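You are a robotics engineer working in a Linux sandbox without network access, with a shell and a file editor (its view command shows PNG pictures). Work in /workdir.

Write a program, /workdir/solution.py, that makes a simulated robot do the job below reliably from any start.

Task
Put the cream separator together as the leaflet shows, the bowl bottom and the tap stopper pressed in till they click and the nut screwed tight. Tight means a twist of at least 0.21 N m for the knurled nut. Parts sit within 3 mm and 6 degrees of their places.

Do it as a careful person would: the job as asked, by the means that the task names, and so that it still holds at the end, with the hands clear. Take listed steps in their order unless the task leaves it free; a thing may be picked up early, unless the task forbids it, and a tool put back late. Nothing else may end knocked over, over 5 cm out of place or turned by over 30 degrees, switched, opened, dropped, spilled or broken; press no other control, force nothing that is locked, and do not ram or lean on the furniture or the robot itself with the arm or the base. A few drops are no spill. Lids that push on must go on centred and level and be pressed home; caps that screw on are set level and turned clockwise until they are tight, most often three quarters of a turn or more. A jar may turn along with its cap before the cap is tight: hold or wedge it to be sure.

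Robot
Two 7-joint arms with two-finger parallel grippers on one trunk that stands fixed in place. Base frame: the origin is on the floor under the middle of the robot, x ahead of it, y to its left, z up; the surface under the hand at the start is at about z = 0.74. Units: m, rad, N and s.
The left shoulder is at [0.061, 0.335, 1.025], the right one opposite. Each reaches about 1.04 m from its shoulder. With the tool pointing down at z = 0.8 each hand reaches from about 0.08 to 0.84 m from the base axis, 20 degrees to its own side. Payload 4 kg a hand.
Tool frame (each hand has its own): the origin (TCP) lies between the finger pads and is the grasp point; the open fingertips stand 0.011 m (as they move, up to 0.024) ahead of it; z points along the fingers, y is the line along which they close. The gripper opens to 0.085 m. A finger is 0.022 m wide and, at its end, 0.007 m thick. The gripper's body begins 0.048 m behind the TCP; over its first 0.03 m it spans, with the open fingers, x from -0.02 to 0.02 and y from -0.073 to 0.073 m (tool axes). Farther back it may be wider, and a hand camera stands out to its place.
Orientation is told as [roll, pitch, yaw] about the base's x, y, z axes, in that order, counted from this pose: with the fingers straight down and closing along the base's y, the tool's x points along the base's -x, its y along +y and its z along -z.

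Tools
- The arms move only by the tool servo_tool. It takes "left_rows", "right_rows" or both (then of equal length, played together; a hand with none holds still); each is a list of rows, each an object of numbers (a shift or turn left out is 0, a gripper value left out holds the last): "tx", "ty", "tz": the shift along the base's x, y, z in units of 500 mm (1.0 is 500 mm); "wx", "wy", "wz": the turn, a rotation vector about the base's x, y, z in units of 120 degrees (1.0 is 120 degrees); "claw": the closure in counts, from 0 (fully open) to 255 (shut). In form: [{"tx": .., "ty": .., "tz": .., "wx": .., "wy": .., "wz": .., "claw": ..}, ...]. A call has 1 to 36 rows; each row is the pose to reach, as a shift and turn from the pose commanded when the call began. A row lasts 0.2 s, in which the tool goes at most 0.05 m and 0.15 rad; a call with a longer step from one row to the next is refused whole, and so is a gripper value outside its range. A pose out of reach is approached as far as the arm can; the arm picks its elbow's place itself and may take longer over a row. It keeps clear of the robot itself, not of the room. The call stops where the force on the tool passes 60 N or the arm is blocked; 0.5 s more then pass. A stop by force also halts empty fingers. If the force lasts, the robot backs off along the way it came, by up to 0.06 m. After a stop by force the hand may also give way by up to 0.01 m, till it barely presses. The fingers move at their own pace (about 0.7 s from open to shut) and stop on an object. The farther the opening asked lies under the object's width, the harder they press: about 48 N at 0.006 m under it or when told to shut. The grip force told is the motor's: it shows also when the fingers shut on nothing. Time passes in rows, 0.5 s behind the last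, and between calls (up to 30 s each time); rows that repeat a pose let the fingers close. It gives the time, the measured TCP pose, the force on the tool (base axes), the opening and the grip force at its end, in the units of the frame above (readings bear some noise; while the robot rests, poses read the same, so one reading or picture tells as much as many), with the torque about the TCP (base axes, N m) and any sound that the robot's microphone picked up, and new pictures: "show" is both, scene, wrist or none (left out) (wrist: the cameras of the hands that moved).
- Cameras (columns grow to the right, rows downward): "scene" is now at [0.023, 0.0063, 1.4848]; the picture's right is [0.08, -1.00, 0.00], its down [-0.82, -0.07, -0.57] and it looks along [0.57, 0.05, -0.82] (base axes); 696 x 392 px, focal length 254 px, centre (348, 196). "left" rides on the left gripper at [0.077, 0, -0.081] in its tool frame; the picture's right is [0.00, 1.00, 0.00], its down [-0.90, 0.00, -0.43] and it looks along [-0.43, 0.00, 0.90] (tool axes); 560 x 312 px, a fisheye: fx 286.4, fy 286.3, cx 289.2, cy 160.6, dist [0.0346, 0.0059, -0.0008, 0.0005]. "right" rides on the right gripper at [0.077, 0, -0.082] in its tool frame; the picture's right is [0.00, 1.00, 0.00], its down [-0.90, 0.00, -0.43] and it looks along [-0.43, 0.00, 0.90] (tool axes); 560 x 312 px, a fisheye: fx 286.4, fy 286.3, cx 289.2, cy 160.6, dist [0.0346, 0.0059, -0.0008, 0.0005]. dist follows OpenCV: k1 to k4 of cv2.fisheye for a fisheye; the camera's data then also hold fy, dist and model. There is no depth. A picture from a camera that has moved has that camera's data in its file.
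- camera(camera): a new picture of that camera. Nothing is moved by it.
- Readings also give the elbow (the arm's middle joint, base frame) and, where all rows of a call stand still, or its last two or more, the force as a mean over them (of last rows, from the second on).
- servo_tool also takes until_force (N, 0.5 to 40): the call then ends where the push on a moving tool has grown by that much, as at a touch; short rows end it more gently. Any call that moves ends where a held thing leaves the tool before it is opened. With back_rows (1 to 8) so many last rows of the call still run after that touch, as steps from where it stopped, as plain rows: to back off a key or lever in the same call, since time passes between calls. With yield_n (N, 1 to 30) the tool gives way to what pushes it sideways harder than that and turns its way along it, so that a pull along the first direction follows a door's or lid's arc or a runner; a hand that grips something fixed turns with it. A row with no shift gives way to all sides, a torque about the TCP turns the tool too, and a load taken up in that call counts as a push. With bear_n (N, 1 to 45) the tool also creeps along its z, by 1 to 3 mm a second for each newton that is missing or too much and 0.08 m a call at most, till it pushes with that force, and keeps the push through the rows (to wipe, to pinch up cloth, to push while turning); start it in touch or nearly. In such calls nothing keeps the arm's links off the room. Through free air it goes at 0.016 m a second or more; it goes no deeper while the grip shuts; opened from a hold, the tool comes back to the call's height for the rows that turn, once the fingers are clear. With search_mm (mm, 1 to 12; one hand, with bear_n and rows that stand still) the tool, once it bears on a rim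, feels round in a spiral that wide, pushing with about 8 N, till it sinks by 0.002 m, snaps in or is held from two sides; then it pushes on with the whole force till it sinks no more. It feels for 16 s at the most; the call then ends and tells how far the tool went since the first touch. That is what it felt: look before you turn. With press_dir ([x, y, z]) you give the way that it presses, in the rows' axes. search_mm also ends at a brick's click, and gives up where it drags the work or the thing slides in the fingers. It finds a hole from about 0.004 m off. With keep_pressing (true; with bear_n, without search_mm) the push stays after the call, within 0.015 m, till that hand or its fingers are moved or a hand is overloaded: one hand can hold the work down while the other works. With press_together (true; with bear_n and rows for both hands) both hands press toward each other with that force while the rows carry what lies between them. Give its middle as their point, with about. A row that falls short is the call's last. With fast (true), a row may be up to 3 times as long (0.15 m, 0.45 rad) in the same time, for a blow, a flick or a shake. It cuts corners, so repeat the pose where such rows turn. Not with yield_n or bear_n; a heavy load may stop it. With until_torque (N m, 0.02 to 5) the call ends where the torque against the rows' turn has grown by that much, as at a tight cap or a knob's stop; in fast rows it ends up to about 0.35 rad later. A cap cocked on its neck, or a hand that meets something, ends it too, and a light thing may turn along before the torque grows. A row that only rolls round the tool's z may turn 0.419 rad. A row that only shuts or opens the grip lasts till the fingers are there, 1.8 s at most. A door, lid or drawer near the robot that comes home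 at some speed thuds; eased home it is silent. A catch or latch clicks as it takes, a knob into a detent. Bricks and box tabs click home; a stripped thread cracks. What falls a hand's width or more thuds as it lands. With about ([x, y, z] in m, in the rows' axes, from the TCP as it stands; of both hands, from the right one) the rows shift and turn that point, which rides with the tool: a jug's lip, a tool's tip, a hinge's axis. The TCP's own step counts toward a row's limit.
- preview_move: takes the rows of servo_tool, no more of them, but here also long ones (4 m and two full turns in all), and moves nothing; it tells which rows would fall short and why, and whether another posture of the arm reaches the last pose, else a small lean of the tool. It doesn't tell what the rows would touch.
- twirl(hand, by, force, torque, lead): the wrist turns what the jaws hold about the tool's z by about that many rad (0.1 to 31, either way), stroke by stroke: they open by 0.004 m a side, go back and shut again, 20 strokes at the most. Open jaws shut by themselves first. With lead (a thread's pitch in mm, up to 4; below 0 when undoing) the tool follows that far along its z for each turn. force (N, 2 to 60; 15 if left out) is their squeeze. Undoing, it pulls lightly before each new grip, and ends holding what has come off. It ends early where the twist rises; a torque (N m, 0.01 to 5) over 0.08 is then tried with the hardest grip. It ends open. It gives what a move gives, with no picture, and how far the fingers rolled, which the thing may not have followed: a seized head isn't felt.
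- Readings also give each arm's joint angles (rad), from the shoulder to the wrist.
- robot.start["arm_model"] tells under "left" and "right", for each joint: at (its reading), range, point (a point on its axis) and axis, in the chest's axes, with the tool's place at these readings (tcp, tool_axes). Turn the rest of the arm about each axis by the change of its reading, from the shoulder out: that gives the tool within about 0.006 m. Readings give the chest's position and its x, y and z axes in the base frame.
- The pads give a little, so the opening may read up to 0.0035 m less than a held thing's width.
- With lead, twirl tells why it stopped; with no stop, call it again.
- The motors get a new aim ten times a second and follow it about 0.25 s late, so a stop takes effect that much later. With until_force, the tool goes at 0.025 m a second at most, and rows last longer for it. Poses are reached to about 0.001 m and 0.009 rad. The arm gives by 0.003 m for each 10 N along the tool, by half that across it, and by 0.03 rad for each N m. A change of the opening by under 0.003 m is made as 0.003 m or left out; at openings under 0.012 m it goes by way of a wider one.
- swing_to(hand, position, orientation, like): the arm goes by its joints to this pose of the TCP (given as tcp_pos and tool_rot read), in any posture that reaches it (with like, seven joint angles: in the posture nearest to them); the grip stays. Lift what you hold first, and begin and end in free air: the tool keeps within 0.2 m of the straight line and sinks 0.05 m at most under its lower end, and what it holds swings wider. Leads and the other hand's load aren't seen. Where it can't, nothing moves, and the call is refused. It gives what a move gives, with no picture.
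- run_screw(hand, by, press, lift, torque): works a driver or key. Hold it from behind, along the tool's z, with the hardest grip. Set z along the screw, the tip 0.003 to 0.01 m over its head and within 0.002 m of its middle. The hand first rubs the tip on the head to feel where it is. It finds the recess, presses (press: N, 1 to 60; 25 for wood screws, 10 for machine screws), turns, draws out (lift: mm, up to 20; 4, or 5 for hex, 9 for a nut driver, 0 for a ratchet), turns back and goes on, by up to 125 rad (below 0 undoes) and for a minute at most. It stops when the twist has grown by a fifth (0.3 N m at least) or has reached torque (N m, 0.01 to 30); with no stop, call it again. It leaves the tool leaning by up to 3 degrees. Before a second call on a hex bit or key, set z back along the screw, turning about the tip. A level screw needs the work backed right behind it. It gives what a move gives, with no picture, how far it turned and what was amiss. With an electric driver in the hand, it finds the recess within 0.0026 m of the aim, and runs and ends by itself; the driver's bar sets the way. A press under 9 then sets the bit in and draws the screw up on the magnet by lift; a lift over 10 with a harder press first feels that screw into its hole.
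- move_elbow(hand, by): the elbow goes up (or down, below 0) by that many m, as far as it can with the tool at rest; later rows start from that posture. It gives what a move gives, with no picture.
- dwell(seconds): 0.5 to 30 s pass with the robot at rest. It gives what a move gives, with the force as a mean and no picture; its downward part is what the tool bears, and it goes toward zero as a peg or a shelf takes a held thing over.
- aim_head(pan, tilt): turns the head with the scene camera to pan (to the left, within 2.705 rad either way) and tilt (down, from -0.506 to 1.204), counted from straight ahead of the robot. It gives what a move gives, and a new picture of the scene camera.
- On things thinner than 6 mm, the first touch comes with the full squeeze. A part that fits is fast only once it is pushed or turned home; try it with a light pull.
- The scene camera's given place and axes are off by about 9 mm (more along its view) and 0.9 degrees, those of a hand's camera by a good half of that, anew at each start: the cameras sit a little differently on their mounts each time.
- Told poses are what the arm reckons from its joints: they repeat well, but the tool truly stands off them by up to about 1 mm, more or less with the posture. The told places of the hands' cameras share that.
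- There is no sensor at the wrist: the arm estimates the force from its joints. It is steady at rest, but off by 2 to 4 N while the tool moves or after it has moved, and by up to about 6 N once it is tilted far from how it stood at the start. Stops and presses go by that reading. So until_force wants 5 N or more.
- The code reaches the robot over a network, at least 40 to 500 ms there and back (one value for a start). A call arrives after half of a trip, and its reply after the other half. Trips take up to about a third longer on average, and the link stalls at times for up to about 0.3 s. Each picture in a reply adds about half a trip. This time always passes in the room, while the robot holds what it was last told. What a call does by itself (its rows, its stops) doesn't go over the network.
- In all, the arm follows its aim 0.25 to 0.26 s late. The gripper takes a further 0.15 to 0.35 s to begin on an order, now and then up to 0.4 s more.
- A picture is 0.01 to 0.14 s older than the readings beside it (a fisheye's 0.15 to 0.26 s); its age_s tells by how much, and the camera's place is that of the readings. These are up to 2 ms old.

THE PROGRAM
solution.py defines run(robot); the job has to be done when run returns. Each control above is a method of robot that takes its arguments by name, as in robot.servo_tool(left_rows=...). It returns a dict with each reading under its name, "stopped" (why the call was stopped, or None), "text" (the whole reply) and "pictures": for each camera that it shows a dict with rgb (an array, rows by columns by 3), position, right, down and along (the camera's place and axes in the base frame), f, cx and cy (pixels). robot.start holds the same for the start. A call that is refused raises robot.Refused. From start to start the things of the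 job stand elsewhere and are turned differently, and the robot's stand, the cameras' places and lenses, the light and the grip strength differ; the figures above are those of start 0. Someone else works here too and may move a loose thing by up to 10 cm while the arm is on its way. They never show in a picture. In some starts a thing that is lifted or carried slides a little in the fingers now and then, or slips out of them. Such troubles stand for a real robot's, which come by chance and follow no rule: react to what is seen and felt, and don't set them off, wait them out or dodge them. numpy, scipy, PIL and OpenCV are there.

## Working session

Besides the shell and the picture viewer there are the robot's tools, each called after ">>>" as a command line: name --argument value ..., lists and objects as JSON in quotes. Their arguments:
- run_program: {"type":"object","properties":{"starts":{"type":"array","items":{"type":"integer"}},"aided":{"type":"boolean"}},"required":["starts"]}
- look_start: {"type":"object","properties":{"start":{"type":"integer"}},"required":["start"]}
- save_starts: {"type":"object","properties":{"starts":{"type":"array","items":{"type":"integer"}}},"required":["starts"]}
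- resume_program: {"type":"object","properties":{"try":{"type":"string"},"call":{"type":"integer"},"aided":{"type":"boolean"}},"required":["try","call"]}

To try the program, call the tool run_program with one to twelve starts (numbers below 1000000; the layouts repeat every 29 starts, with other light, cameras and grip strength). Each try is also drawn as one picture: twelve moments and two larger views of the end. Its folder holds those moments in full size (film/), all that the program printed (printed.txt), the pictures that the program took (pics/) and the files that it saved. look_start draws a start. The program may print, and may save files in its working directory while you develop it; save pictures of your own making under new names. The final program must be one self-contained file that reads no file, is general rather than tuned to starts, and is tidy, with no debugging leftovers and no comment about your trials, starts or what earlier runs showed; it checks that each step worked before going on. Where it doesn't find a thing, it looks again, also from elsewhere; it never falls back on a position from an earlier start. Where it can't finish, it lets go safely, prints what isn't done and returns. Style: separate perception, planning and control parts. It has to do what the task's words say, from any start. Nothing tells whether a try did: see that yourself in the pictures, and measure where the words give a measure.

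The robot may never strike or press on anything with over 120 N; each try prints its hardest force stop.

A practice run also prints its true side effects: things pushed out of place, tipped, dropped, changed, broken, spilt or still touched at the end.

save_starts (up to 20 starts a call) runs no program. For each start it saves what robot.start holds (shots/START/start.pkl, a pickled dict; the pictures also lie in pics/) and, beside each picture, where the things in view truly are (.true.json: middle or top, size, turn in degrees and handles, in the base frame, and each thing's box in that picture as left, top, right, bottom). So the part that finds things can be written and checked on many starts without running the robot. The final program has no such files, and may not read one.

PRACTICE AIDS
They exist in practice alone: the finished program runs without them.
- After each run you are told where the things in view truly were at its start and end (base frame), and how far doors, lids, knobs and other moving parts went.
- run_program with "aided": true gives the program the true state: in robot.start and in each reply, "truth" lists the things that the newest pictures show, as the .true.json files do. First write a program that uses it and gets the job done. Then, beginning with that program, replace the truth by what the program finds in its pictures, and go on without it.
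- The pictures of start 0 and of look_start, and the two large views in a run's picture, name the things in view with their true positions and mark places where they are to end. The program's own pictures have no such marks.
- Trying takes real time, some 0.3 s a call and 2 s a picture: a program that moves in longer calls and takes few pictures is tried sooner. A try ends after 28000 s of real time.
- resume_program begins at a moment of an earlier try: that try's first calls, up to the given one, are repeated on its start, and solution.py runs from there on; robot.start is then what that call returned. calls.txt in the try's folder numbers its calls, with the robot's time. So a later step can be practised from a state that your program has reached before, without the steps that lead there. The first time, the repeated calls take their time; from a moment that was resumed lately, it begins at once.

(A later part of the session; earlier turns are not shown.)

```bash
cd /workdir; cat src/a_geometry.py src/b_shapes.py
```

```text
"""Assembles a hand-cranked cream separator with a two-armed robot.

The file has five parts: geometry and shapes, perception, planning, control, and the job itself.
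Lengths are in metres unless a table says millimetres.
"""
import itertools
from dataclasses import dataclass
from functools import cached_property, lru_cache

import cv2
import numpy as np
from scipy.linalg import block_diag
from scipy.spatial.transform import Rotation

MM = 0.001
DEG = np.pi / 180
UP = np.array([0.0, 0.0, 1.0])
HANDS = ("left", "right")


# ======================================================================================
# Geometry
# ======================================================================================

def unit(v):
    v = np.asarray(v, float)
    return v / (np.linalg.norm(v, axis=-1, keepdims=True) + 1e-12)


def turn(rotvec):
    return Rotation.from_rotvec(rotvec).as_matrix()


def rotvec_of(matrix):
    return Rotation.from_matrix(matrix).as_rotvec()


def turn_z(angle):
    c, s = np.cos(angle), np.sin(angle)
    return np.array([[c, -s, 0.0], [s, c, 0.0], [0.0, 0.0, 1.0]])


def turn_y(angle):
    c, s = np.cos(angle), np.sin(angle)
    return np.array([[c, 0.0, s], [0.0, 1.0, 0.0], [-s, 0.0, c]])


def angle_between(a, b):
    return float(np.arctan2(np.linalg.norm(np.cross(a, b)), np.dot(a, b)))


def swing(a, b):
    """Rotation vector of the shortest turn from direction a to direction b."""
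    return unit(np.cross(a, b)) * angle_between(a, b)


def wrap(angle):
    return (angle + np.pi) % (2 * np.pi) - np.pi


def heading(v):
    return float(np.arctan2(v[1], v[0]))


def level(angle):
    return np.array([np.cos(angle), np.sin(angle), 0.0])


class Pose:
    """A rigid placement: rotation R (its columns are the axes) and origin p."""

    __slots__ = ("R", "p")

    def __init__(self, p=(0.0, 0.0, 0.0), R=None):
        self.p = np.array(p, float)
        self.R = np.eye(3) if R is None else np.asarray(R, float)

    def __matmul__(self, other):
        return Pose(self.p + self.R @ other.p, self.R @ other.R)

    def inverse(self):
        return Pose(-self.R.T @ self.p, self.R.T)

    def place(self, points):
        return np.asarray(points, float) @ self.R.T + self.p

    def local(self, points):
        return (np.asarray(points, float) - self.p) @ self.R

    def shifted(self, shift):
        return Pose(self.p + shift, self.R)

    def raised(self, height):
        return self.shifted(height * UP)

    def turned(self, rotation, about):
        return Pose(about + rotation @ (self.p - about), rotation @ self.R)

    @property
    def axis(self):
        return self.R[:, 2]

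    @property
    def tilt(self):
        return angle_between(self.axis, UP)

    @property
    def yaw(self):
        return heading(self.R[:, 0])


class Lathe:
    """A solid of revolution about z.

    The outline runs counter-clockwise in the (r, z) plane, in millimetres. A third number at
    a corner tells how well that crease shows in a picture when it is not part of the contour.
    """

    def __init__(self, colour, outline, frame=None):
        table = np.array([(*corner, 0.0)[:3] for corner in outline], float)
        self.colour = colour
        self.frame = frame or Pose()
        self.start = table[:, :2] * MM
        self.crease = table[:, 2]
        self.step = np.roll(self.start, -1, axis=0) - self.start
        self.length = np.linalg.norm(self.step, axis=1)
        self.normal = np.c_[self.step[:, 1], -self.step[:, 0]] / self.length[:, None]
        self.real = (self.start[:, 0] > 0) | (self.step[:, 0] != 0)

    def distance(self, points):
        """Signed distance from points in the shape's frame to the solid."""
        q = self.frame.local(points)
        dr = np.hypot(q[..., 0], q[..., 1])[..., None] + 1e-9 - self.start[:, 0]
        dz = q[..., 2:] - self.start[:, 1]
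        sr, sz = self.step.T
        along = np.clip((dr * sr + dz * sz) / self.length ** 2, 0, 1)
        gap = np.hypot(dr - along * sr, dz - along * sz)[..., self.real].min(-1)
        crossed = ((dz < 0) != (dz < sz)) & (dr < sr * dz / np.where(sz == 0, 1, sz))
        return np.where(crossed.sum(-1) % 2 == 1, -gap, gap)

    def hides(self, points, eye):
        """Which of the points the solid hides from the eye."""
        p = self.frame.local(points)
        d = self.frame.local(eye) - p
        span = np.linalg.norm(d, axis=1, keepdims=True)
        d /= span
        r0, z0 = self.start[self.real].T
        sr, sz = self.step[self.real].T
        sz = np.where(sz == 0, 2e-5, sz)
        r_at, r_rate = r0 + sr / sz * (p[:, 2:] - z0), sr / sz * d[:, 2:]
        a = (d[:, :2] ** 2).sum(1, keepdims=True) - r_rate ** 2 + 1e-15
        b = (p[:, :2] * d[:, :2]).sum(1, keepdims=True) - r_at * r_rate
        c = (p[:, :2] ** 2).sum(1, keepdims=True) - r_at ** 2
        square = b * b - a * c
        root = np.sqrt(np.maximum(square, 0))
        hidden = np.zeros(len(p), bool)
        for s in ((-b - root) / a, (-b + root) / a):
            share = (p[:, 2:] + s * d[:, 2:] - z0) / sz
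            hidden |= ((square > 0) & (s > MM) & (s < span) & (share >= 0) & (share <= 1)).any(1)
        return hidden

    def edges(self, eye, spacing):
        """Points, tangents and weights along the creases and contours that face the eye."""
        e = self.frame.local(eye)
        corner = np.nonzero(self.start[:, 0] > 0)[0]
        count = np.clip(2 * np.pi * self.start[corner, 0] / spacing, 10, 72).astype(int)
        i = np.repeat(corner, count)
        angle = np.concatenate([(np.arange(n) + 0.37 * k) * 2 * np.pi / n for k, n in enumerate(count)])
        cos, sin = np.cos(angle), np.sin(angle)
        r, z = self.start[i].T
        sight = np.c_[e[0] * cos + e[1] * sin - r, e[2] - z]
        after, before = (sight * self.normal[i]).sum(1) > 0, (sight * self.normal[i - 1]).sum(1) > 0
        weight = np.where(after != before, 1.0, self.crease[i] * after)
        out = unit(self.normal[i] + self.normal[i - 1])
        rows = [np.c_[r * cos, r * sin, z, -sin, cos, 0 * z, out[:, 0] * cos, out[:, 0] * sin, out[:, 1],
                      weight][weight > 0]]
        for k in np.nonzero((self.normal[:, 0] > 0.05) & (self.length > 3 * MM))[0]:
            (r0, z0), (nr, nz), (tr, tz) = self.start[k], self.normal[k], self.step[k] / self.length[k]
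            cosine = (nr * r0 - nz * (e[2] - z0)) / (nr * np.hypot(e[0], e[1]) + 1e-12)
            if abs(cosine) < 0.98:
                n = int(np.clip(self.length[k] / spacing, 1, 24))
                r, z = (self.start[k] + self.step[k] * (np.arange(n)[:, None] + 0.5) / n).T
                for side in (-1, 1):
                    c, s, _ = level(heading(e) + side * np.arccos(cosine))
                    rest = np.tile([tr * c, tr * s, tz, nr * c, nr * s, nz, 1.0], (n, 1))
                    rows.append(np.c_[r * c, r * s, z, rest])
        rows = np.vstack(rows)
        R = self.frame.R
        return self.frame.place(rows[:, :3]), rows[:, 3:6] @ R.T, rows[:, 6:9] @ R.T, rows[:, 9]

    def surface(self, spacing):
        """Points spread over the surface, with their normals."""
        rows = []
        for k in np.nonzero(self.real)[0]:
            rings = max(1, round(self.length[k] / spacing))
            for j in range(rings):
                r, z = self.start[k] + self.step[k] * (j + 0.5) / rings
                n = max(3, round(2 * np.pi * r / spacing * min(1.0, self.length[k] / spacing)))
                angle = (np.arange(n) + 0.37 * (j + k)) * 2 * np.pi / n
                cos, sin, (nr, nz) = np.cos(angle), np.sin(angle), self.normal[k]
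                rows.append(np.c_[r * cos, r * sin, np.full(n, z), nr * cos, nr * sin, np.full(n, nz)])
        rows = np.vstack(rows)
        return self.frame.place(rows[:, :3]), rows[:, 3:] @ self.frame.R.T

    def corners(self, spacing):
        """Points around every circle of the outline."""
        rings = []
        for r, z in self.start:
            angle = np.linspace(0, 2 * np.pi, max(8, round(2 * np.pi * r / spacing)), endpoint=False)
            rings.append(np.c_[r * np.cos(angle), r * np.sin(angle), np.full(len(angle), z)])
        return self.frame.place(np.vstack(rings))


class Box:
    """A box between two opposite corners, given in millimetres."""

    def __init__(self, colour, low, high, frame=None, crease=0.0):
        low, high = np.array(low) * MM, np.array(high) * MM
        self.colour, self.crease = colour, crease
        self.half = np.abs(high - low) / 2
        self.frame = (frame or Pose()) @ Pose((low + high) / 2)

    def distance(self, points):
        q = np.abs(self.frame.local(points)) - self.half
        return np.linalg.norm(np.maximum(q, 0), axis=-1) + np.minimum(q.max(-1), 0)

    def hides(self, points, eye):
        p = self.frame.local(points)
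        d = self.frame.local(eye) - p + 1e-12
        a, b = (-self.half - p) / d, (self.half - p) / d
        enter, leave = np.minimum(a, b).max(1), np.maximum(a, b).min(1)
        return (enter < leave) & (leave * np.linalg.norm(d, axis=1) > MM) & (enter < 1)

    def edges(self, eye, spacing):
        e, axes, rows = self.frame.local(eye), np.eye(3), [np.zeros((0, 10))]
        for k, si, sj in itertools.product(range(3), (-1, 1), (-1, 1)):
            i, j = (k + 1) % 3, (k + 2) % 3
            facing = int(si * e[i] > self.half[i]) + int(sj * e[j] > self.half[j])
            weight = (0.0, 1.0, self.crease)[facing]
            if weight:
                n = int(np.clip(2 * self.half[k] / spacing, 1, 40))
                out = si * axes[i] + sj * axes[j]
                points = (out + axes[k] * ((2 * np.arange(n)[:, None] + 1) / n - 1)) * self.half
                rows.append(np.c_[points, np.tile([*axes[k], *unit(out), weight], (n, 1))])
        rows = np.vstack(rows)
        R = self.frame.R
        return self.frame.place(rows[:, :3]), rows[:, 3:6] @ R.T, rows[:, 6:9] @ R.T, rows[:, 9]

    def surface(self, spacing):
        counts = np.maximum(1, np.round(2 * self.half / spacing)).astype(int)
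        ticks = [(2 * np.arange(n) + 1) / n - 1 for n in counts]
        points, normals = [], []
        for k, side in itertools.product(range(3), (-1, 1)):
            grid = np.array(list(itertools.product(*[[side] if i == k else ticks[i] for i in range(3)])))
            points.append(grid * self.half)
            normals.append(np.tile(side * np.eye(3)[k], (len(grid), 1)))
        return self.frame.place(np.vstack(points)), np.vstack(normals) @ self.frame.R.T

    def corners(self, spacing):
        """Points along the twelve edges."""
        ticks = [np.linspace(-1, 1, max(2, int(np.ceil(2 * h / spacing)) + 1)) for h in self.half]
        grid = np.array(list(itertools.product(*ticks)))
        return self.frame.place(grid[(np.abs(grid) == 1).sum(1) >= 2] * self.half)


class Shape:
    """The union of solids. Those in `plain` take up room but are not matched in pictures."""

    def __init__(self, solids, plain=(), symmetric=True):
        self.seen, self.solids, self.symmetric = list(solids), [*solids, *plain], symmetric
        rough = np.vstack([s.corners(5 * MM) for s in self.solids])
        self.low, self.high = rough.min(0), rough.max(0)
        self.centre = (self.low + self.high) / 2
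        self.radius = np.linalg.norm(rough - self.centre, axis=1).max()
        self.hull = np.vstack([s.corners(np.clip(self.radius / 12, 3 * MM, 12 * MM)) for s in self.solids])
        self.spacing = float(np.clip(self.radius / 12, 2 * MM, 12 * MM))
        skins = [s.surface(1.5 * self.spacing) for s in self.seen]
        self.skin = np.vstack([points for points, _ in skins])
        self.skin_normal = np.vstack([normals for _, normals in skins])
        self.skin_colour = np.concatenate([[s.colour] * len(points) for s, (points, _) in zip(self.seen, skins)])

    def distance(self, points):
        return np.min([s.distance(points) for s in self.solids], axis=0)

    def hides(self, points, eye):
        return np.any([s.hides(points, eye) for s in self.solids], axis=0)

    def edges(self, eye, spacing=None):
        """Visible edge points with their tangents, outward directions, weights and colours."""
        parts = [s.edges(eye, spacing or self.spacing) for s in self.seen]
        colour = np.concatenate([np.full(len(part[0]), s.colour) for s, part in zip(self.seen, parts)])
        points, tangents, out, weight = (np.concatenate(column) for column in zip(*parts))
        keep = ~self.hides(points + 0.2 * MM * out, eye)
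        return points[keep], tangents[keep], out[keep], weight[keep], colour[keep]

    def visible_skin(self, eye, most=120):
        facing = np.nonzero((unit(eye - self.skin) * self.skin_normal).sum(1) > 0.3)[0]
        facing = facing[::len(facing) // most + 1]
        facing = facing[~self.hides(self.skin[facing] + 0.3 * MM * self.skin_normal[facing], eye)]
        return self.skin[facing], self.skin_colour[facing]


@dataclass(eq=False)
class Thing:
    """A shape at a place."""

    name: str
    shape: Shape
    pose: Pose
    score: float = 0.0

    @property
    def centre(self):
        return self.pose.place(self.shape.centre)

    def at(self, pose):
        return Thing(self.name, self.shape, pose)

    def distance(self, points):
        return self.shape.distance(self.pose.local(points))

    def hides(self, points, eye):
        to_centre, rays = self.centre - eye, unit(points - eye)
        near = np.linalg.norm(np.cross(rays, to_centre), axis=1) < self.shape.radius
        hidden = np.zeros(len(points), bool)
        if near.any():
            hidden[near] = self.shape.hides(self.pose.local(points[near]), self.pose.local(eye))
        return hidden


# ======================================================================================
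# Shapes of the parts, the fixtures and the gripper (millimetres)
# ======================================================================================

TEAL, WOOD, RED, ORANGE, YELLOW, BRASS, BLUE, WHITE, STEEL, BLACK = range(10)


def rod(colour, radius, start, end):
    start, end = np.array(start, float), np.array(end, float)
    length = np.linalg.norm(end - start)
    return Lathe(colour, [(0, 0), (radius, 0), (radius, length), (0, length)],
                 Pose(start * MM, turn(swing(UP, end - start))))


DISC_PEGS = list(itertools.product((-132, -44), (90, 0, -90)))
NECKED_PEG = (44, 0)

SHAPES = {
    "bowl bottom": Shape([
        Lathe(STEEL, [(0, 11), (5.3, 11), (5.3, 1.9), (7.2, 0, .5), (37, 0, .6), (37, 10, .6), (30.2, 10),
                      (30.2, 12, .3), (28.5, 14, .6), (6.3, 14), (6.3, 75, .5), (6.6, 75.2), (6.6, 87.5), (4.8, 90, .6), (0, 90)])]),
    "rubber ring": Shape([Lathe(RED, [(30.7, 0), (36.1, 0), (35.9, 5.4), (30.6, 5.6)])]),
    "milk distributor": Shape([
        Lathe(BRASS, [(7.2, 2), (9.3, 0), (27, 0), (27, 1.4), (14, 16.8, .3), (10.4, 16.8), (10.4, 48, .6),
                      (9, 50), (7.1, 50, .8)])]),
    "cone disc": Shape([
        Lathe(STEEL, [(11, 15.4), (13.5, 14.8), (27.4, 0), (28, 1.7), (14.6, 16.5, .8), (10.9, 16.7, .8)])]),
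    "necked disc": Shape([
        Lathe(BLUE, [(10.7, 15.8), (13.5, 14.6), (27.2, 0), (28, 1.3), (14.3, 15.7), (14.4, 28.2, .3),
                     (10.9, 28.6, .6)])]),
    "bowl hood": Shape([
        Lathe(STEEL, [(7, 59), (16, 57), (16, 47), (32, 29), (32, 0, .5), (35.9, 0, .5), (36, 30.7, .6),
                      (19.4, 48.1, .4), (19.6, 61.5, .8), (7, 61.5, 1)])]),
    "knurled nut": Shape([Lathe(BRASS, [(6.9, 2), (8.6, 0, 1), (15.7, 0, .6), (16.1, 13, .6), (6.9, 13, 1)])]),
    "skim milk spout": Shape([
        Lathe(WHITE, [(27.7, 63.8), (51, 36), (50.6, 0), (54, 0), (54, 6), (58.5, 6.2), (58.8, 67.9, .3),
                      (54.9, 67.4, .4), (55.5, 37), (27.6, 67, .3)]),
        rod(WHITE, 8, (57, 0, 46), (127.3, 0, 36))], symmetric=False),
    "cream spout": Shape([
        Lathe(YELLOW, [(23.2, 20), (51, 8), (51, 0), (54, 0), (54, 6), (58.3, 6), (58.7, 35.7, .3), (55, 35, .4),
                       (55, 10), (22.5, 23, .3)]),
        rod(YELLOW, 8, (57, 0, 20), (117, 0, 12))], symmetric=False),
    "float chamber": Shape([
        Lathe(STEEL, [(3.6, 7), (51, 7), (50.5, 0), (54, 0), (54, 6), (58, 6), (58.8, 39.8, .5), (56.2, 38.5, .6),
                      (55.4, 26, .4), (28.5, 14.4, .4), (27.2, 10.7, .3), (3.4, 11, 1)])]),
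    "milk float": Shape([
        Lathe(ORANGE, [(0, 0), (23, 0), (24.8, 3), (25, 10.6), (22.4, 14.2, .2), (6.6, 15), (6, 24.2, .3),
                       (0, 24.2)])]),
    "milk tank": Shape([
        Lathe(STEEL, [(0, 4), (51, 4), (50.5, 0), (54, 0), (54, 6), (57.2, 6), (84.2, 38.6, .4), (87.6, 92.6, .6),
                      (86.2, 92.5, .6), (83, 39.2, .4), (57, 8.4, .4), (0, 8.4)]),
        Lathe(BRASS, [(6.8, 8.4), (12.4, 8.4, .6), (12.6, 25.6, .5), (7.9, 26.4, .5), (6.8, 24)])]),
    "tap stopper": Shape([
        Lathe(WHITE, [(0, 0.4), (4.4, 0.4), (5.9, 3), (6, 88.3), (0, 88.3)]),
        Lathe(BLACK, [(0, 88.3), (12.6, 88.3), (12.6, 104), (0, 104)])]),
    "base": Shape([
        Lathe(RED, [(0, 10), (59, 10), (46.2, 29.6), (45.8, 64.8), (60.4, 79), (61, 97.4, .3), (55.2, 95.9, .6),
                    (55, 89.5, .2), (0, 89.5)]),
        Box(RED, (-74.1, -69, 2), (74.1, 69, 9.2))],
        plain=[rod(RED, 18, (40, 0, 58), (76, 0, 58)), rod(STEEL, 7, (76, 0, 58), (89, 0, 58)),
               rod(STEEL, 5, (83, 0, 58), (83, 48, 78)), rod(WOOD, 10, (88, 48, 78), (135, 48, 78)),
               rod(STEEL, 5, (0, 0, 88), (0, 0, 100))], symmetric=False),
    "board": Shape(
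        [Box(WOOD, (-171.8, -129.3, 0.8), (171.8, 129.3, 10))],
        plain=[rod(WOOD, 16, (132, -90, 10), (132, -90, 40)),
               Box(WOOD, (5, -79, 10), (83, -71, 20)), Box(WOOD, (5, -109, 10), (83, -101, 20)),
               *(rod(WOOD, 9, (x, y, 10), (x, y, 36)) for x, y in (*DISC_PEGS, NECKED_PEG))], symmetric=False),
    "leaflet": Shape(
        [Box(WHITE, (0, -214, 0), (4, 214, 315), Pose(R=turn_y(29 * DEG)))],
        plain=[Box(WHITE, (x, -214, 0), (200, 214, 1.7 * x)) for x in (20, 50, 90, 150)], symmetric=False),
}

PAD_LENGTH = 37.5 * MM
MAX_GAP = 85 * MM


def fingertip(gap):
    """How far the fingertips stand ahead of the TCP at an opening; they swing on 56.7 mm links."""
    return np.sqrt(56.7 ** 2 - (37 - (MAX_GAP - gap) / MM / 2) ** 2) * MM - 32.3 * MM


def finger_pads(gap):
    half, tip = gap / 2 / MM, fingertip(gap) / MM
    return [Box(BLACK, (-11, side * (half + 0.2), tip - PAD_LENGTH / MM), (11, side * (half + 6.6), tip), crease=0.7)
            for side in (-1, 1)]


def finger_links(gap):
    """The backs of the fingers and the links that carry them."""
    half, tip = gap / 2 / MM, fingertip(gap) / MM
    solids = []
    for side in (-1, 1):
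        solids.append(Box(BLACK, (-9.5, side * (half + 6), tip - 40), (9.5, side * (half + 14), tip - 6)))
        for width, start, end in ((19.5, (half + 7, tip - 45), (12.7, -81)),
                                  (15, (half + 7, tip - 43), (half + 26, tip - 50)),
                                  (15, (half + 26, tip - 50), (63 + half / 14, tip - 97))):
            start, end = (np.array([0, side * y, z]) for y, z in (start, end))
            frame = Pose(start * MM, turn(swing(UP, end - start)))
            solids.append(Box(BLACK, (-width, -6, -5), (width, 6, np.linalg.norm(end - start) + 5), frame))
    return solids


HAND_BODY = [
    Box(BLACK, (-16, -26, -100), (16, 26, -48)),
    Box(BLACK, (-20, -42, -100), (20, 42, -66)),
    rod(BLACK, 39, (0, 0, -150), (0, 0, -98)),
    Box(BLACK, (-56, -19, -124), (-27, 19, -81)),
    Box(BLACK, (63, -16, -118), (101, 16, -81)),
    Box(WHITE, (35, -46, -165), (86, 46, -123)),
    rod(WHITE, 48, (0, 0, -350), (0, 0, -150)),
]
```

```bash
cd /workdir; cat src/c_camera.py src/d_search.py
```

```text
# ======================================================================================
# Perception: pictures, and fitting shapes to the edges in them
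# ======================================================================================

COLOUR_WINDOWS = {  # hue in degrees, saturation, value
    TEAL: ((148, 205), (0.14, 2), (0.12, 2)),
    WOOD: ((26, 64), (0.2, 0.64), (0.3, 2)),
    RED: ((-20, 17), (0.2, 2), (0.14, 2)),
    ORANGE: ((17, 38), (0.38, 2), (0.35, 2)),
    YELLOW: ((39, 60), (0.35, 2), (0.25, 2)),
    BRASS: ((35, 80), (0.25, 2), (0.12, 2)),
    BLUE: ((208, 245), (0.3, 2), (0.2, 2)),
    WHITE: ((-99, 399), (-1, 0.25), (0.42, 2)),
    STEEL: ((-99, 399), (-1, 0.22), (0.2, 2)),
    BLACK: ((-99, 399), (-1, 2), (-1, 0.27)),
}
DIRECTIONS = 8


class View:
    """One picture of a hand camera, with the tool's pose and the camera's mount on the tool."""

    def __init__(self, picture, tool, mount, gap):
        self.rgb = np.ascontiguousarray(picture["rgb"]).astype(np.float32)
        self.focal = np.array([picture["f"], picture.get("fy", picture["f"])])
        self.middle = np.array([picture["cx"], picture["cy"]])
        self.distortion = np.array(picture["dist"], float)
        self.size = np.array(self.rgb.shape[1::-1])
        self.tool, self.mount, self.gap = tool, mount, gap

    @property
    def camera(self):
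        return self.tool @ self.mount

    def _bend(self, angle):
        k, square = self.distortion, angle * angle
        return 1 + square * (k[0] + square * (k[1] + square * (k[2] + square * k[3])))

    def project(self, points):
        q = self.camera.local(points)
        off_axis = np.hypot(q[..., 0], q[..., 1]) + 1e-12
        angle = np.minimum(np.arctan2(off_axis, q[..., 2]), 1.6)
        return self.middle + self.focal * q[..., :2] * (angle * self._bend(angle) / off_axis)[..., None]

    def slopes(self, points):
        """Pixels of the points, and how they change with each world coordinate (n x 2 x 3)."""
        pixels = self.project(points[:, None] + 1e-5 * np.vstack([np.zeros(3), np.eye(3)]))
        return pixels[:, 0], (pixels[:, 1:] - pixels[:, :1]).transpose(0, 2, 1) / 1e-5

    def rays(self, pixels):
        q = (np.asarray(pixels, float) - self.middle) / self.focal
        bent = np.linalg.norm(q, axis=-1, keepdims=True) + 1e-12
        angle = bent
        for _ in range(6):
            angle = bent / self._bend(angle)
        return np.concatenate([q / bent * np.sin(angle), np.cos(angle)], -1) @ self.camera.R.T

    def at_height(self, pixels, height):
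        eye, rays = self.camera.p, self.rays(pixels)
        return eye + rays * ((height - eye[2]) / np.minimum(rays[..., 2:], -1e-3))

    @cached_property
    def open_mask(self):
        """Pixels that the hand's own fingers do not cover."""
        mask = np.ones(self.size[::-1], np.uint8)
        for solid in finger_pads(self.gap) + finger_links(self.gap):
            outline = cv2.convexHull(self.project(self.tool.place(solid.corners(0.02))).astype(np.float32))
            cv2.fillConvexPoly(mask, np.round(outline).astype(np.int32), 0)
        return cv2.erode(mask, np.ones((7, 7), np.uint8), borderValue=0) > 0

    @cached_property
    def colours(self):
        """How well each pixel fits each colour, from 0 to 1 (colours x rows x columns)."""
        hue, saturation, value = cv2.split(cv2.cvtColor(cv2.GaussianBlur(self.rgb, (0, 0), 0.6) / 255,
                                                        cv2.COLOR_RGB2HSV))
        channels, soft = (np.where(hue > 300, hue - 360, hue), saturation, value), (8, 0.1, 0.12)
        return np.array([np.prod([np.clip(np.minimum(c - low, high - c) / width + 0.5, 0, 1)
                                  for c, (low, high), width in zip(channels, COLOUR_WINDOWS[colour], soft)], axis=0)
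                         for colour in range(len(COLOUR_WINDOWS))], np.float16)

    @cached_property
    def edge_maps(self):
        """How near each pixel is to an edge of each direction, from 0 to 1."""
        smooth = cv2.GaussianBlur(self.rgb, (0, 0), 0.7)
        gx, gy = (cv2.Sobel(smooth, cv2.CV_32F, *order, scale=1 / 8) for order in ((1, 0), (0, 1)))
        cos, sin = (gx * gx - gy * gy).sum(2), 2 * (gx * gy).sum(2)
        energy = np.hypot(cos, sin) + 1e-6
        strength = energy / (energy + 0.6 * (smooth.mean(2) + 30))
        maps = []
        for angle in np.arange(DIRECTIONS) * 2 * np.pi / DIRECTIONS:
            agreement = np.clip((cos * np.cos(angle) + sin * np.sin(angle)) / energy * 1.6 - 0.6, 0, 1)
            maps.append(cv2.GaussianBlur(cv2.dilate((strength * agreement).astype(np.float32), None), (0, 0), 0.8))
        return np.array(maps, np.float16)

    def index(self, pixels):
        """Row and column of the nearest pixels; what lies outside goes to the border."""
        column, row = np.moveaxis(np.clip(np.round(pixels), 0, self.size - 1).astype(np.intp), -1, 0)
        return row, column

    def shows(self, pixels):
        return self.open_mask[self.index(pixels)]

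    def sample(self, pixels):
        pixels = pixels.astype(np.float32)
        return cv2.remap(self.rgb, pixels[..., 0], pixels[..., 1], cv2.INTER_LINEAR, borderMode=cv2.BORDER_REPLICATE)


@dataclass
class Matches:
    """Edge points of a shape, each with the way to the picture's nearest edge."""

    points: np.ndarray
    slope: np.ndarray
    miss: np.ndarray
    strength: np.ndarray
    weight: np.ndarray

    def rows(self, about):
        """How the miss shrinks with a shift and a turn of the shape."""
        return np.c_[self.slope, np.cross(self.points - about, self.slope)]

    def trust(self, reach):
        return self.weight * self.strength / (1 + (self.miss / max(0.6, reach / 3)) ** 2)


def match_edges(view, thing, reach, others=(), by_colour=False, behind_fingers=True):
    """Looks across each visible edge of the thing, up to `reach` pixels, for an edge in the picture.

    By colour, only a step from the thing's own colour to another counts: coarse, but hard to mistake.
    """
    eye, pose = view.camera.p, thing.pose
    points, tangents, out, weight, colour = thing.shape.edges(pose.local(eye))
    points, tangents, out = pose.place(points), tangents @ pose.R.T, out @ pose.R.T
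    pixels, slopes = view.slopes(points)
    keep = view.shows(pixels) if behind_fingers else np.all((pixels > 3) & (pixels < view.size - 4), axis=1)
    if by_colour:
        keep &= weight == 1
    for other in others:
        keep &= ~other.hides(points, eye)
    if not keep.any():
        return Matches(np.zeros((0, 3)), np.zeros((0, 3)), *np.zeros((3, 0)))
    points, pixels, slopes, weight = points[keep], pixels[keep], slopes[keep], weight[keep]
    along = np.einsum("nij,nj->ni", slopes, tangents[keep])
    weight = weight * np.clip(np.linalg.norm(along, axis=1) * thing.shape.spacing / 3, 0, 1)
    along = unit(along)
    across = np.c_[along[:, 1], -along[:, 0]]
    across *= np.where(np.einsum("ni,nij,nj->n", across, slopes, out[keep]) < 0, -1, 1)[:, None]
    offsets = np.arange(-reach - 1, reach + 1.01, 0.5)
    line = pixels[:, None] + offsets[:, None] * across[:, None]
    if by_colour:
        inside, outside = (sum(view.colours[(colour[keep, None], *view.index(line + k * side * across[:, None]))]
                               .astype(np.float32) for k in (0.7, 1.7, 2.7)) / 3 for side in (-1, 1))
        contrast = 40 * np.maximum(inside - outside, 0)[:, 1:-1] ** 2
    else:
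        profile = sum(view.sample(line + k * along[:, None]) for k in (-1.2, 0, 1.2)) / 3
        brightness = profile.mean((1, 2))[:, None]
        contrast = np.linalg.norm(profile[:, 2:] - profile[:, :-2], axis=2) * np.sqrt(130 / (brightness + 30))
    left, middle, right = contrast[:, :-2], contrast[:, 1:-1], contrast[:, 2:]
    offsets = offsets[2:-2]
    strength = middle ** 2 / (middle ** 2 + 14 ** 2)
    merit = (middle >= left) * (middle >= right) * strength * middle ** 0.3 * np.exp(-(offsets / reach) ** 2)
    row, best = np.arange(len(points)), merit.argmax(1)
    left, middle, right = left[row, best], middle[row, best], right[row, best]
    miss = offsets[best] + 0.25 * np.clip((right - left) / (2 * middle - left - right + 1e-6), -1, 1)
    return Matches(points, np.einsum("ni,nij->nj", across, slopes), miss,
                   strength[row, best] * (merit[row, best] > 0), weight)


def stiffness(shift, twist, axes=np.eye(3), pivot=np.zeros(3)):
    """Information matrix of a pose that is known to these deviations along and about the axes.

    The shift is that of a pivot, which is given from the shape's centre.
    """
    matrix, lever = np.zeros((6, 6)), np.eye(6)
    for block, deviation in ((slice(0, 3), shift), (slice(3, 6), twist)):
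        matrix[block, block] = axes @ np.diag(np.broadcast_to(deviation, 3) ** -2.0) @ axes.T
    lever[:3, 3:] = np.cross(pivot, np.eye(3))
    return lever.T @ matrix @ lever


def nudged(pose, step, about):
    return pose.turned(turn(step[3:]), about).shifted(step[:3])


def offset_of(pose, reference, point):
    """The shift (of a point of the shape) and the turn that lead from the reference to the pose."""
    return np.r_[pose.place(point) - reference.place(point), rotvec_of(pose.R @ reference.R.T)]


EDGE_NOISE = 1.5
SIZE_DOUBT = 0.008


def fit(thing, views, prior, reaches=(6, 4, 3, 2, 2), others=(), anchor=None, by_colour=False):
    """Moves the thing so that its edges lie on those in the views, held back by the prior.

    Its size is left in some doubt, so that a slightly wrong outline does not tell the distance.
    """
    anchor, centre = anchor or thing.pose, thing.shape.centre
    thing = thing.at(thing.pose)
    for reach in reaches:
        about = thing.centre
        matrix = block_diag(prior, SIZE_DOUBT ** -2)
        vector = np.r_[-prior @ offset_of(thing.pose, anchor, centre), 0]
        for view in views:
            matches = match_edges(view, thing, reach, others, by_colour)
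            rows = np.c_[matches.rows(about), (matches.slope * (matches.points - about)).sum(1)]
            trust = matches.trust(reach) / EDGE_NOISE ** 2
            matrix += rows.T @ (rows * trust[:, None])
            vector += rows.T @ (trust * matches.miss)
        thing.pose = nudged(thing.pose, np.linalg.solve(matrix, vector)[:6], about)
    return thing


def edge_support(thing, views, others=()):
    """The share of the thing's visible edges that the views bear out, and how many were visible."""
    found = total = 0.0
    for view in views:
        matches = match_edges(view, thing, 2.5, others)
        found += (matches.weight * matches.strength * np.exp(-(matches.miss / 1.5) ** 2)).sum()
        total += matches.weight.sum()
    return found / (total + 5), total


def calibrate(mount, views, things, priors, finger_views, reaches=(24, 16, 12, 9, 7, 5, 5, 3, 2, 2, 2)):
    """Adjusts a camera's mount, in place, along with the things that its views show.

    The fingers tie the camera to the tool; things seen from several sides do the rest.
    """
    anchors, told = [thing.pose for thing in things], Pose(mount.p, mount.R)
    blocks = [slice(6 * k, 6 * k + 6) for k in range(1 + len(things) + len(views))]
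    wobble = np.zeros((len(views), 6))
    for reach in reaches:
        matrix, vector = np.zeros((blocks[-1].stop,) * 2), np.zeros(blocks[-1].stop)

        def hold(block, information, offset):
            matrix[block, block] += information
            vector[block] -= information @ offset

        def mount_rows(view, matches):
            return -matches.rows(view.camera.p) @ np.kron(np.eye(2), view.tool.R)

        def add(rows, matches, scale=1.0):
            trust = scale * matches.trust(reach) / EDGE_NOISE ** 2
            matrix[:] += rows.T @ (rows * trust[:, None])
            vector[:] += rows.T @ (trust * matches.miss)

        hold(blocks[0], stiffness(5 * MM, 0.01), offset_of(mount, told, np.zeros(3)))
        for block, thing, prior, anchor in zip(blocks[1:], things, priors, anchors):
            hold(block, prior, offset_of(thing.pose, anchor, thing.shape.centre))
        for view in finger_views:
            fingers = Thing("fingers", Shape(finger_pads(view.gap), plain=finger_links(view.gap)), view.tool)
            fingers.shape.spacing = 1.5 * MM
            matches = match_edges(view, fingers, reach, by_colour=reach > 4, behind_fingers=False)
            rows = np.zeros((len(matches.miss), len(vector)))
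            rows[:, blocks[0]] = mount_rows(view, matches)
            add(rows, matches, 0.15 / len(finger_views))
        for k, view in enumerate(views):
            own = blocks[1 + len(things) + k]
            hold(own, stiffness(0.3 * MM, 0.001), wobble[k])
            told_tool, view.tool = view.tool, nudged(view.tool, wobble[k], view.tool.p)
            for block, thing in zip(blocks[1:], things):
                matches = match_edges(view, thing, reach, [t for t in things if t is not thing], reach > 4)
                rows = np.zeros((len(matches.miss), len(vector)))
                rows[:, blocks[0]] = mount_rows(view, matches)
                rows[:, block] = matches.rows(thing.centre)
                rows[:, own] = -matches.rows(view.tool.p)
                add(rows, matches)
            view.tool = told_tool
        step = np.linalg.solve(matrix, vector).reshape(-1, 6)
        moved = nudged(mount, step[0], mount.p)
        mount.p, mount.R = moved.p, moved.R
        for thing, change in zip(things, step[1:]):
            thing.pose = nudged(thing.pose, change, thing.centre)
        wobble += step[1 + len(things):]
        for view in (*views, *finger_views):
            vars(view).pop("open_mask", None)
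    return wobble


# ======================================================================================
# Perception: finding things on the table
# ======================================================================================

TABLE = 0.74
CELL = 3 * MM
GRID = np.stack(np.mgrid[0.2:1.15:CELL, -0.8:0.8:CELL], -1)
MARGIN = 40

STENCILS = {  # colour, height, weight, and a patch's middle and half sizes (mm)
    "base": [(RED, 96, 2.0, (0, 0, 43, 43)), (RED, 96, -1.0, (0, 0, 80, 80)), (STEEL, 96, 0.5, (0, 0, 6, 6)),
             (WOOD, 78, 0.5, (111, 48, 22, 7)), (WOOD, 78, -0.5, (111, 48, 35, 30)),
             *((RED, 10, 0.15, (x, y, 9, 9)) for x in (-62, 62) for y in (-57, 57))],
    "board": [(WOOD, 10, 2.0, (0, 0, 172, 130)), (TEAL, 10, -3.0, (0, 0, 172, 130)), (TEAL, 10, 3.0, (0, 0, 195, 153)),
              (BLUE, 30, 0.1, (*NECKED_PEG, 18, 18))],
    "leaflet": [(WHITE, 0, 1.0, (40, 0, 40, 210)), (TEAL, 0, -1.0, (20, 0, 20, 210)), (TEAL, 0, 0.7, (-15, 0, 15, 210)),
                (TEAL, 0, 0.2, (10, 230, 20, 15)), (TEAL, 0, 0.2, (10, -230, 20, 15))],
}


def plan_view(views, layers, height, masks=None, unseen=0.0):
    """A map of the table from above: each view's layer, taken to lie at a height over the table."""
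    points = np.dstack([GRID, np.full(GRID.shape[:2], TABLE + height)])
    total, weight = np.zeros((2, *GRID.shape[:2]), np.float32)
    for k, (view, layer) in enumerate(zip(views, layers)):
        index = view.index(view.project(points))
        share = (masks[k] if masks else view.open_mask)[index] * unit(view.camera.p - points)[..., 2] ** 6
        total += share * layer[index]
        weight += share
    return (total + 1e-3 * unseen) / (weight + 1e-3)


def find_fixture(name, views, yaws):
    """Lays the fixture's stencil over maps of the colours, and returns it where it fits best."""
    maps = {key: plan_view(views, [view.colours[key[0]] for view in views], key[1] * MM)[::2, ::2]
            for key in {entry[:2] for entry in STENCILS[name]}}
    size = int(np.ceil((np.linalg.norm(SHAPES[name].hull[:, :2], axis=1).max() + 0.04) / (2 * CELL)))
    offsets = np.stack(np.mgrid[-size:size + 1, -size:size + 1], -1) * 2 * CELL / MM
    best = Thing(name, SHAPES[name], Pose(), -np.inf)
    for yaw in yaws:
        local, kernels = offsets @ turn_z(yaw)[:2, :2], dict.fromkeys(maps, 0)
        for colour, height, weight, patch in STENCILS[name]:
            inside = np.clip((patch[2:] - np.abs(local - patch[:2])).min(-1) / 6 + 0.5, 0, 1)
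            kernels[colour, height] += weight * inside / inside.sum()
        score = sum(cv2.filter2D(maps[key], -1, kernels[key], borderType=cv2.BORDER_CONSTANT) for key in maps)
        if score.max() > best.score:
            best.pose = Pose([*GRID[::2, ::2].reshape(-1, 2)[score.argmax()], TABLE], turn_z(yaw))
            best.score = float(score.max())
    return best


def table_top(views):
    """Which cells of the map lie on the table."""
    teal = plan_view(views, [view.colours[TEAL] for view in views], 0.0) > 0.6
    teal = cv2.morphologyEx(teal.astype(np.uint8), cv2.MORPH_OPEN, np.ones((5, 5), np.uint8))
    _, labels, stats, _ = cv2.connectedComponentsWithStats(cv2.dilate(teal, np.ones((15, 15), np.uint8)))
    cells = cv2.findNonZero(teal * (labels == 1 + stats[1:, cv2.CC_STAT_AREA].argmax()))
    return cv2.erode(cv2.fillConvexPoly(np.zeros_like(teal), cv2.convexHull(cells), 1), None, iterations=5) > 0


def outline(view, pose, solid):
    pixels = view.project(pose.place(solid.corners(15 * MM)))
    return np.round(cv2.convexHull(pixels.astype(np.float32))).astype(np.int32)


def unexplained(view, known):
    """The pixels that no known thing covers, and how much each looks like a part on the table or board."""
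    mask, board = view.open_mask.astype(np.uint8), np.zeros(view.size[::-1], np.uint8)
    for thing in known:
        for solid in thing.shape.solids:
            slab = thing.name == "board" and solid in thing.shape.seen
            cv2.fillConvexPoly(board if slab else mask, outline(view, thing.pose, solid), int(slab))
    ground = np.maximum(view.colours[TEAL], view.colours[WOOD] * cv2.dilate(board, None, iterations=2))
    busy = np.sort(view.edge_maps[::2], axis=0)[-2:].mean(0) * (cv2.morphologyEx(
        board, cv2.MORPH_GRADIENT, None, iterations=4) == 0)
    return cv2.erode(mask, None, iterations=2) > 0, np.maximum(1 - ground, np.clip(3 * busy - 0.6, 0, 1))


def colour_support(thing, views, others=()):
    """The share of the thing's visible skin that has its colour in the views."""
    found = total = 0.0
    for view in views:
        points, colour = thing.shape.visible_skin(thing.pose.local(view.camera.p))
        points = thing.pose.place(points)
        pixels = view.project(points)
        seen = view.shows(pixels)
        for other in others:
            seen &= ~other.hides(points, view.camera.p)
        found += view.colours[(colour, *view.index(pixels))][seen].sum(dtype=float)
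        total += seen.sum()
    return found / (total + 2)


def merit(edges, colour):
    return edges * (0.4 + 0.6 * np.minimum(colour / 0.5, 1))


def rate_places(shape, R, places, views, masks):
    """How well the shape, turned by R, fits the views with its centre at each of some nearby places."""
    sums, middle = np.zeros((4, len(places))), places.mean(0)
    pose = Pose(middle - R @ shape.centre, R)
    for view, mask in zip(views, masks):
        eye = pose.local(view.camera.p)
        points, tangents, _, weight, _ = shape.edges(eye, 2.5 * shape.spacing)
        skin, colour = shape.visible_skin(eye, 24)
        points, skin = pose.place(points), pose.place(skin)
        along = view.project(points + MM * tangents @ R.T) - view.project(points)
        direction = np.round(np.arctan2(-along[:, 0], along[:, 1]) / np.pi * DIRECTIONS).astype(int) % DIRECTIONS
        for k, (spots, layers, layer, share) in enumerate(((points, view.edge_maps, direction, weight),
                                                           (skin, view.colours, colour, 1.0))):
            index = view.index(view.project(spots + (places - middle)[:, None]))
            seen = mask[index] * share
            sums[2 * k] += (layers[(layer, *index)] * seen).sum(1)
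            sums[2 * k + 1] += seen.sum(1) + 0.2 * np.sum(share * np.ones(len(spots)))
    return merit(sums[0] / (sums[1] + 1e-9), sums[2] / (sums[3] + 1e-9))


def orientations(shape, tilts):
    for tilt in tilts:
        sweep = shape.radius * (np.sin(min(tilt * DEG, np.pi - tilt * DEG)) if shape.symmetric else 0.5)
        count = max(1, round(2 * np.pi * sweep / (7 * MM)))
        for yaw in np.arange(count) * 2 * np.pi / count:
            yield turn_z(yaw) @ turn_y(tilt * DEG)


def best_views(views, masks, point, radius, count):
    """The views that show most of the surroundings of a point, and from steeply above."""
    around = point + 0.7 * radius * np.array([level(angle) for angle in range(6)])
    worth = [mask[view.index(view.project(around))].mean() * unit(view.camera.p - point)[2] ** 3
             / np.linalg.norm(view.camera.p - point) for view, mask in zip(views, masks)]
    return [k for k in np.argsort(worth)[::-1][:count] if worth[k] > 0.15 * max(worth)]


def judge(thing, views, others):
    """Scores the thing by how well the views bear it out."""
    thing.score = float(merit(edge_support(thing, views, others)[0], colour_support(thing, views, others)))
    return thing


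def clashes(thing, others, depth=9 * MM):
    near = [o for o in others if np.linalg.norm(o.centre - thing.centre) < o.shape.radius + thing.shape.radius]
    hull = thing.pose.place(thing.shape.hull)
    return hull[:, 2].min() < TABLE - depth or any(other.distance(hull).min() < -depth for other in near)


def search(name, views, known, region, tilts, heights=(0.0, 10 * MM)):
    """Candidates for a loose part in a region of the map, best first.

    The part is tried in the given tilts, resting at the given heights, wherever the pictures show
    something that the known things do not explain.
    """
    shape = SHAPES[name]
    masks, odd = zip(*(unexplained(view, known) for view in views))
    clutter = cv2.GaussianBlur(plan_view(views, odd, 12 * MM, masks, unseen=0.4), (0, 0), 1)
    clutter = np.pad(cv2.morphologyEx(clutter, cv2.MORPH_OPEN, None), MARGIN)
    reach = np.ones((2 * round(0.6 * shape.radius / CELL) + 1,) * 2, np.uint8)
    near = cv2.dilate((clutter > 0.6).astype(np.uint8), reach)[MARGIN:-MARGIN, MARGIN:-MARGIN]
    cells, hits = np.argwhere((near > 0) & region), []
    for R in orientations(shape, tilts) if len(cells) else ():
        footprint = np.unique(np.round((shape.skin - shape.centre) @ R[:2].T * 0.9 / CELL).astype(int), axis=0)
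        spots = cells[:, None] + footprint[::len(footprint) // 60 + 1] + MARGIN
        cover = clutter[spots[..., 0], spots[..., 1]].mean(1)
        seeds = GRID[tuple(cells[cover > 0.6].T)]
        rise = -((shape.hull - shape.centre) @ R[2]).min()
        while len(seeds):
            in_tile = np.abs(seeds - seeds[0] - (0.04, 0)).max(1) < 0.06
            tile, seeds = seeds[in_tile], seeds[~in_tile]
            places = np.vstack([np.c_[tile, np.full(len(tile), TABLE + height + rise)] for height in heights])
            chosen = best_views(views, masks, places.mean(0), shape.radius, 3)
            rating = rate_places(shape, R, places, [views[k] for k in chosen], [masks[k] for k in chosen])
            hits.append((rating.max(), Pose(places[rating.argmax()] - R @ shape.centre, R)))
    found, tried = [], []
    for _, pose in sorted(hits, key=lambda hit: -hit[0]):
        thing = Thing(name, shape, pose)
        if sum(np.linalg.norm(thing.centre - centre) < 0.03 for centre in tried) < 3 and len(tried) < 9:
            tried.append(thing.centre)
            near = [views[k] for k in best_views(views, masks, thing.centre, shape.radius, 4)]
            thing = judge(fit(thing, near, stiffness(6 * MM, 0.15), others=known), near, known)
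            if not clashes(thing, known):
                found.append(thing)
    return sorted(found, key=lambda thing: -thing.score)
```

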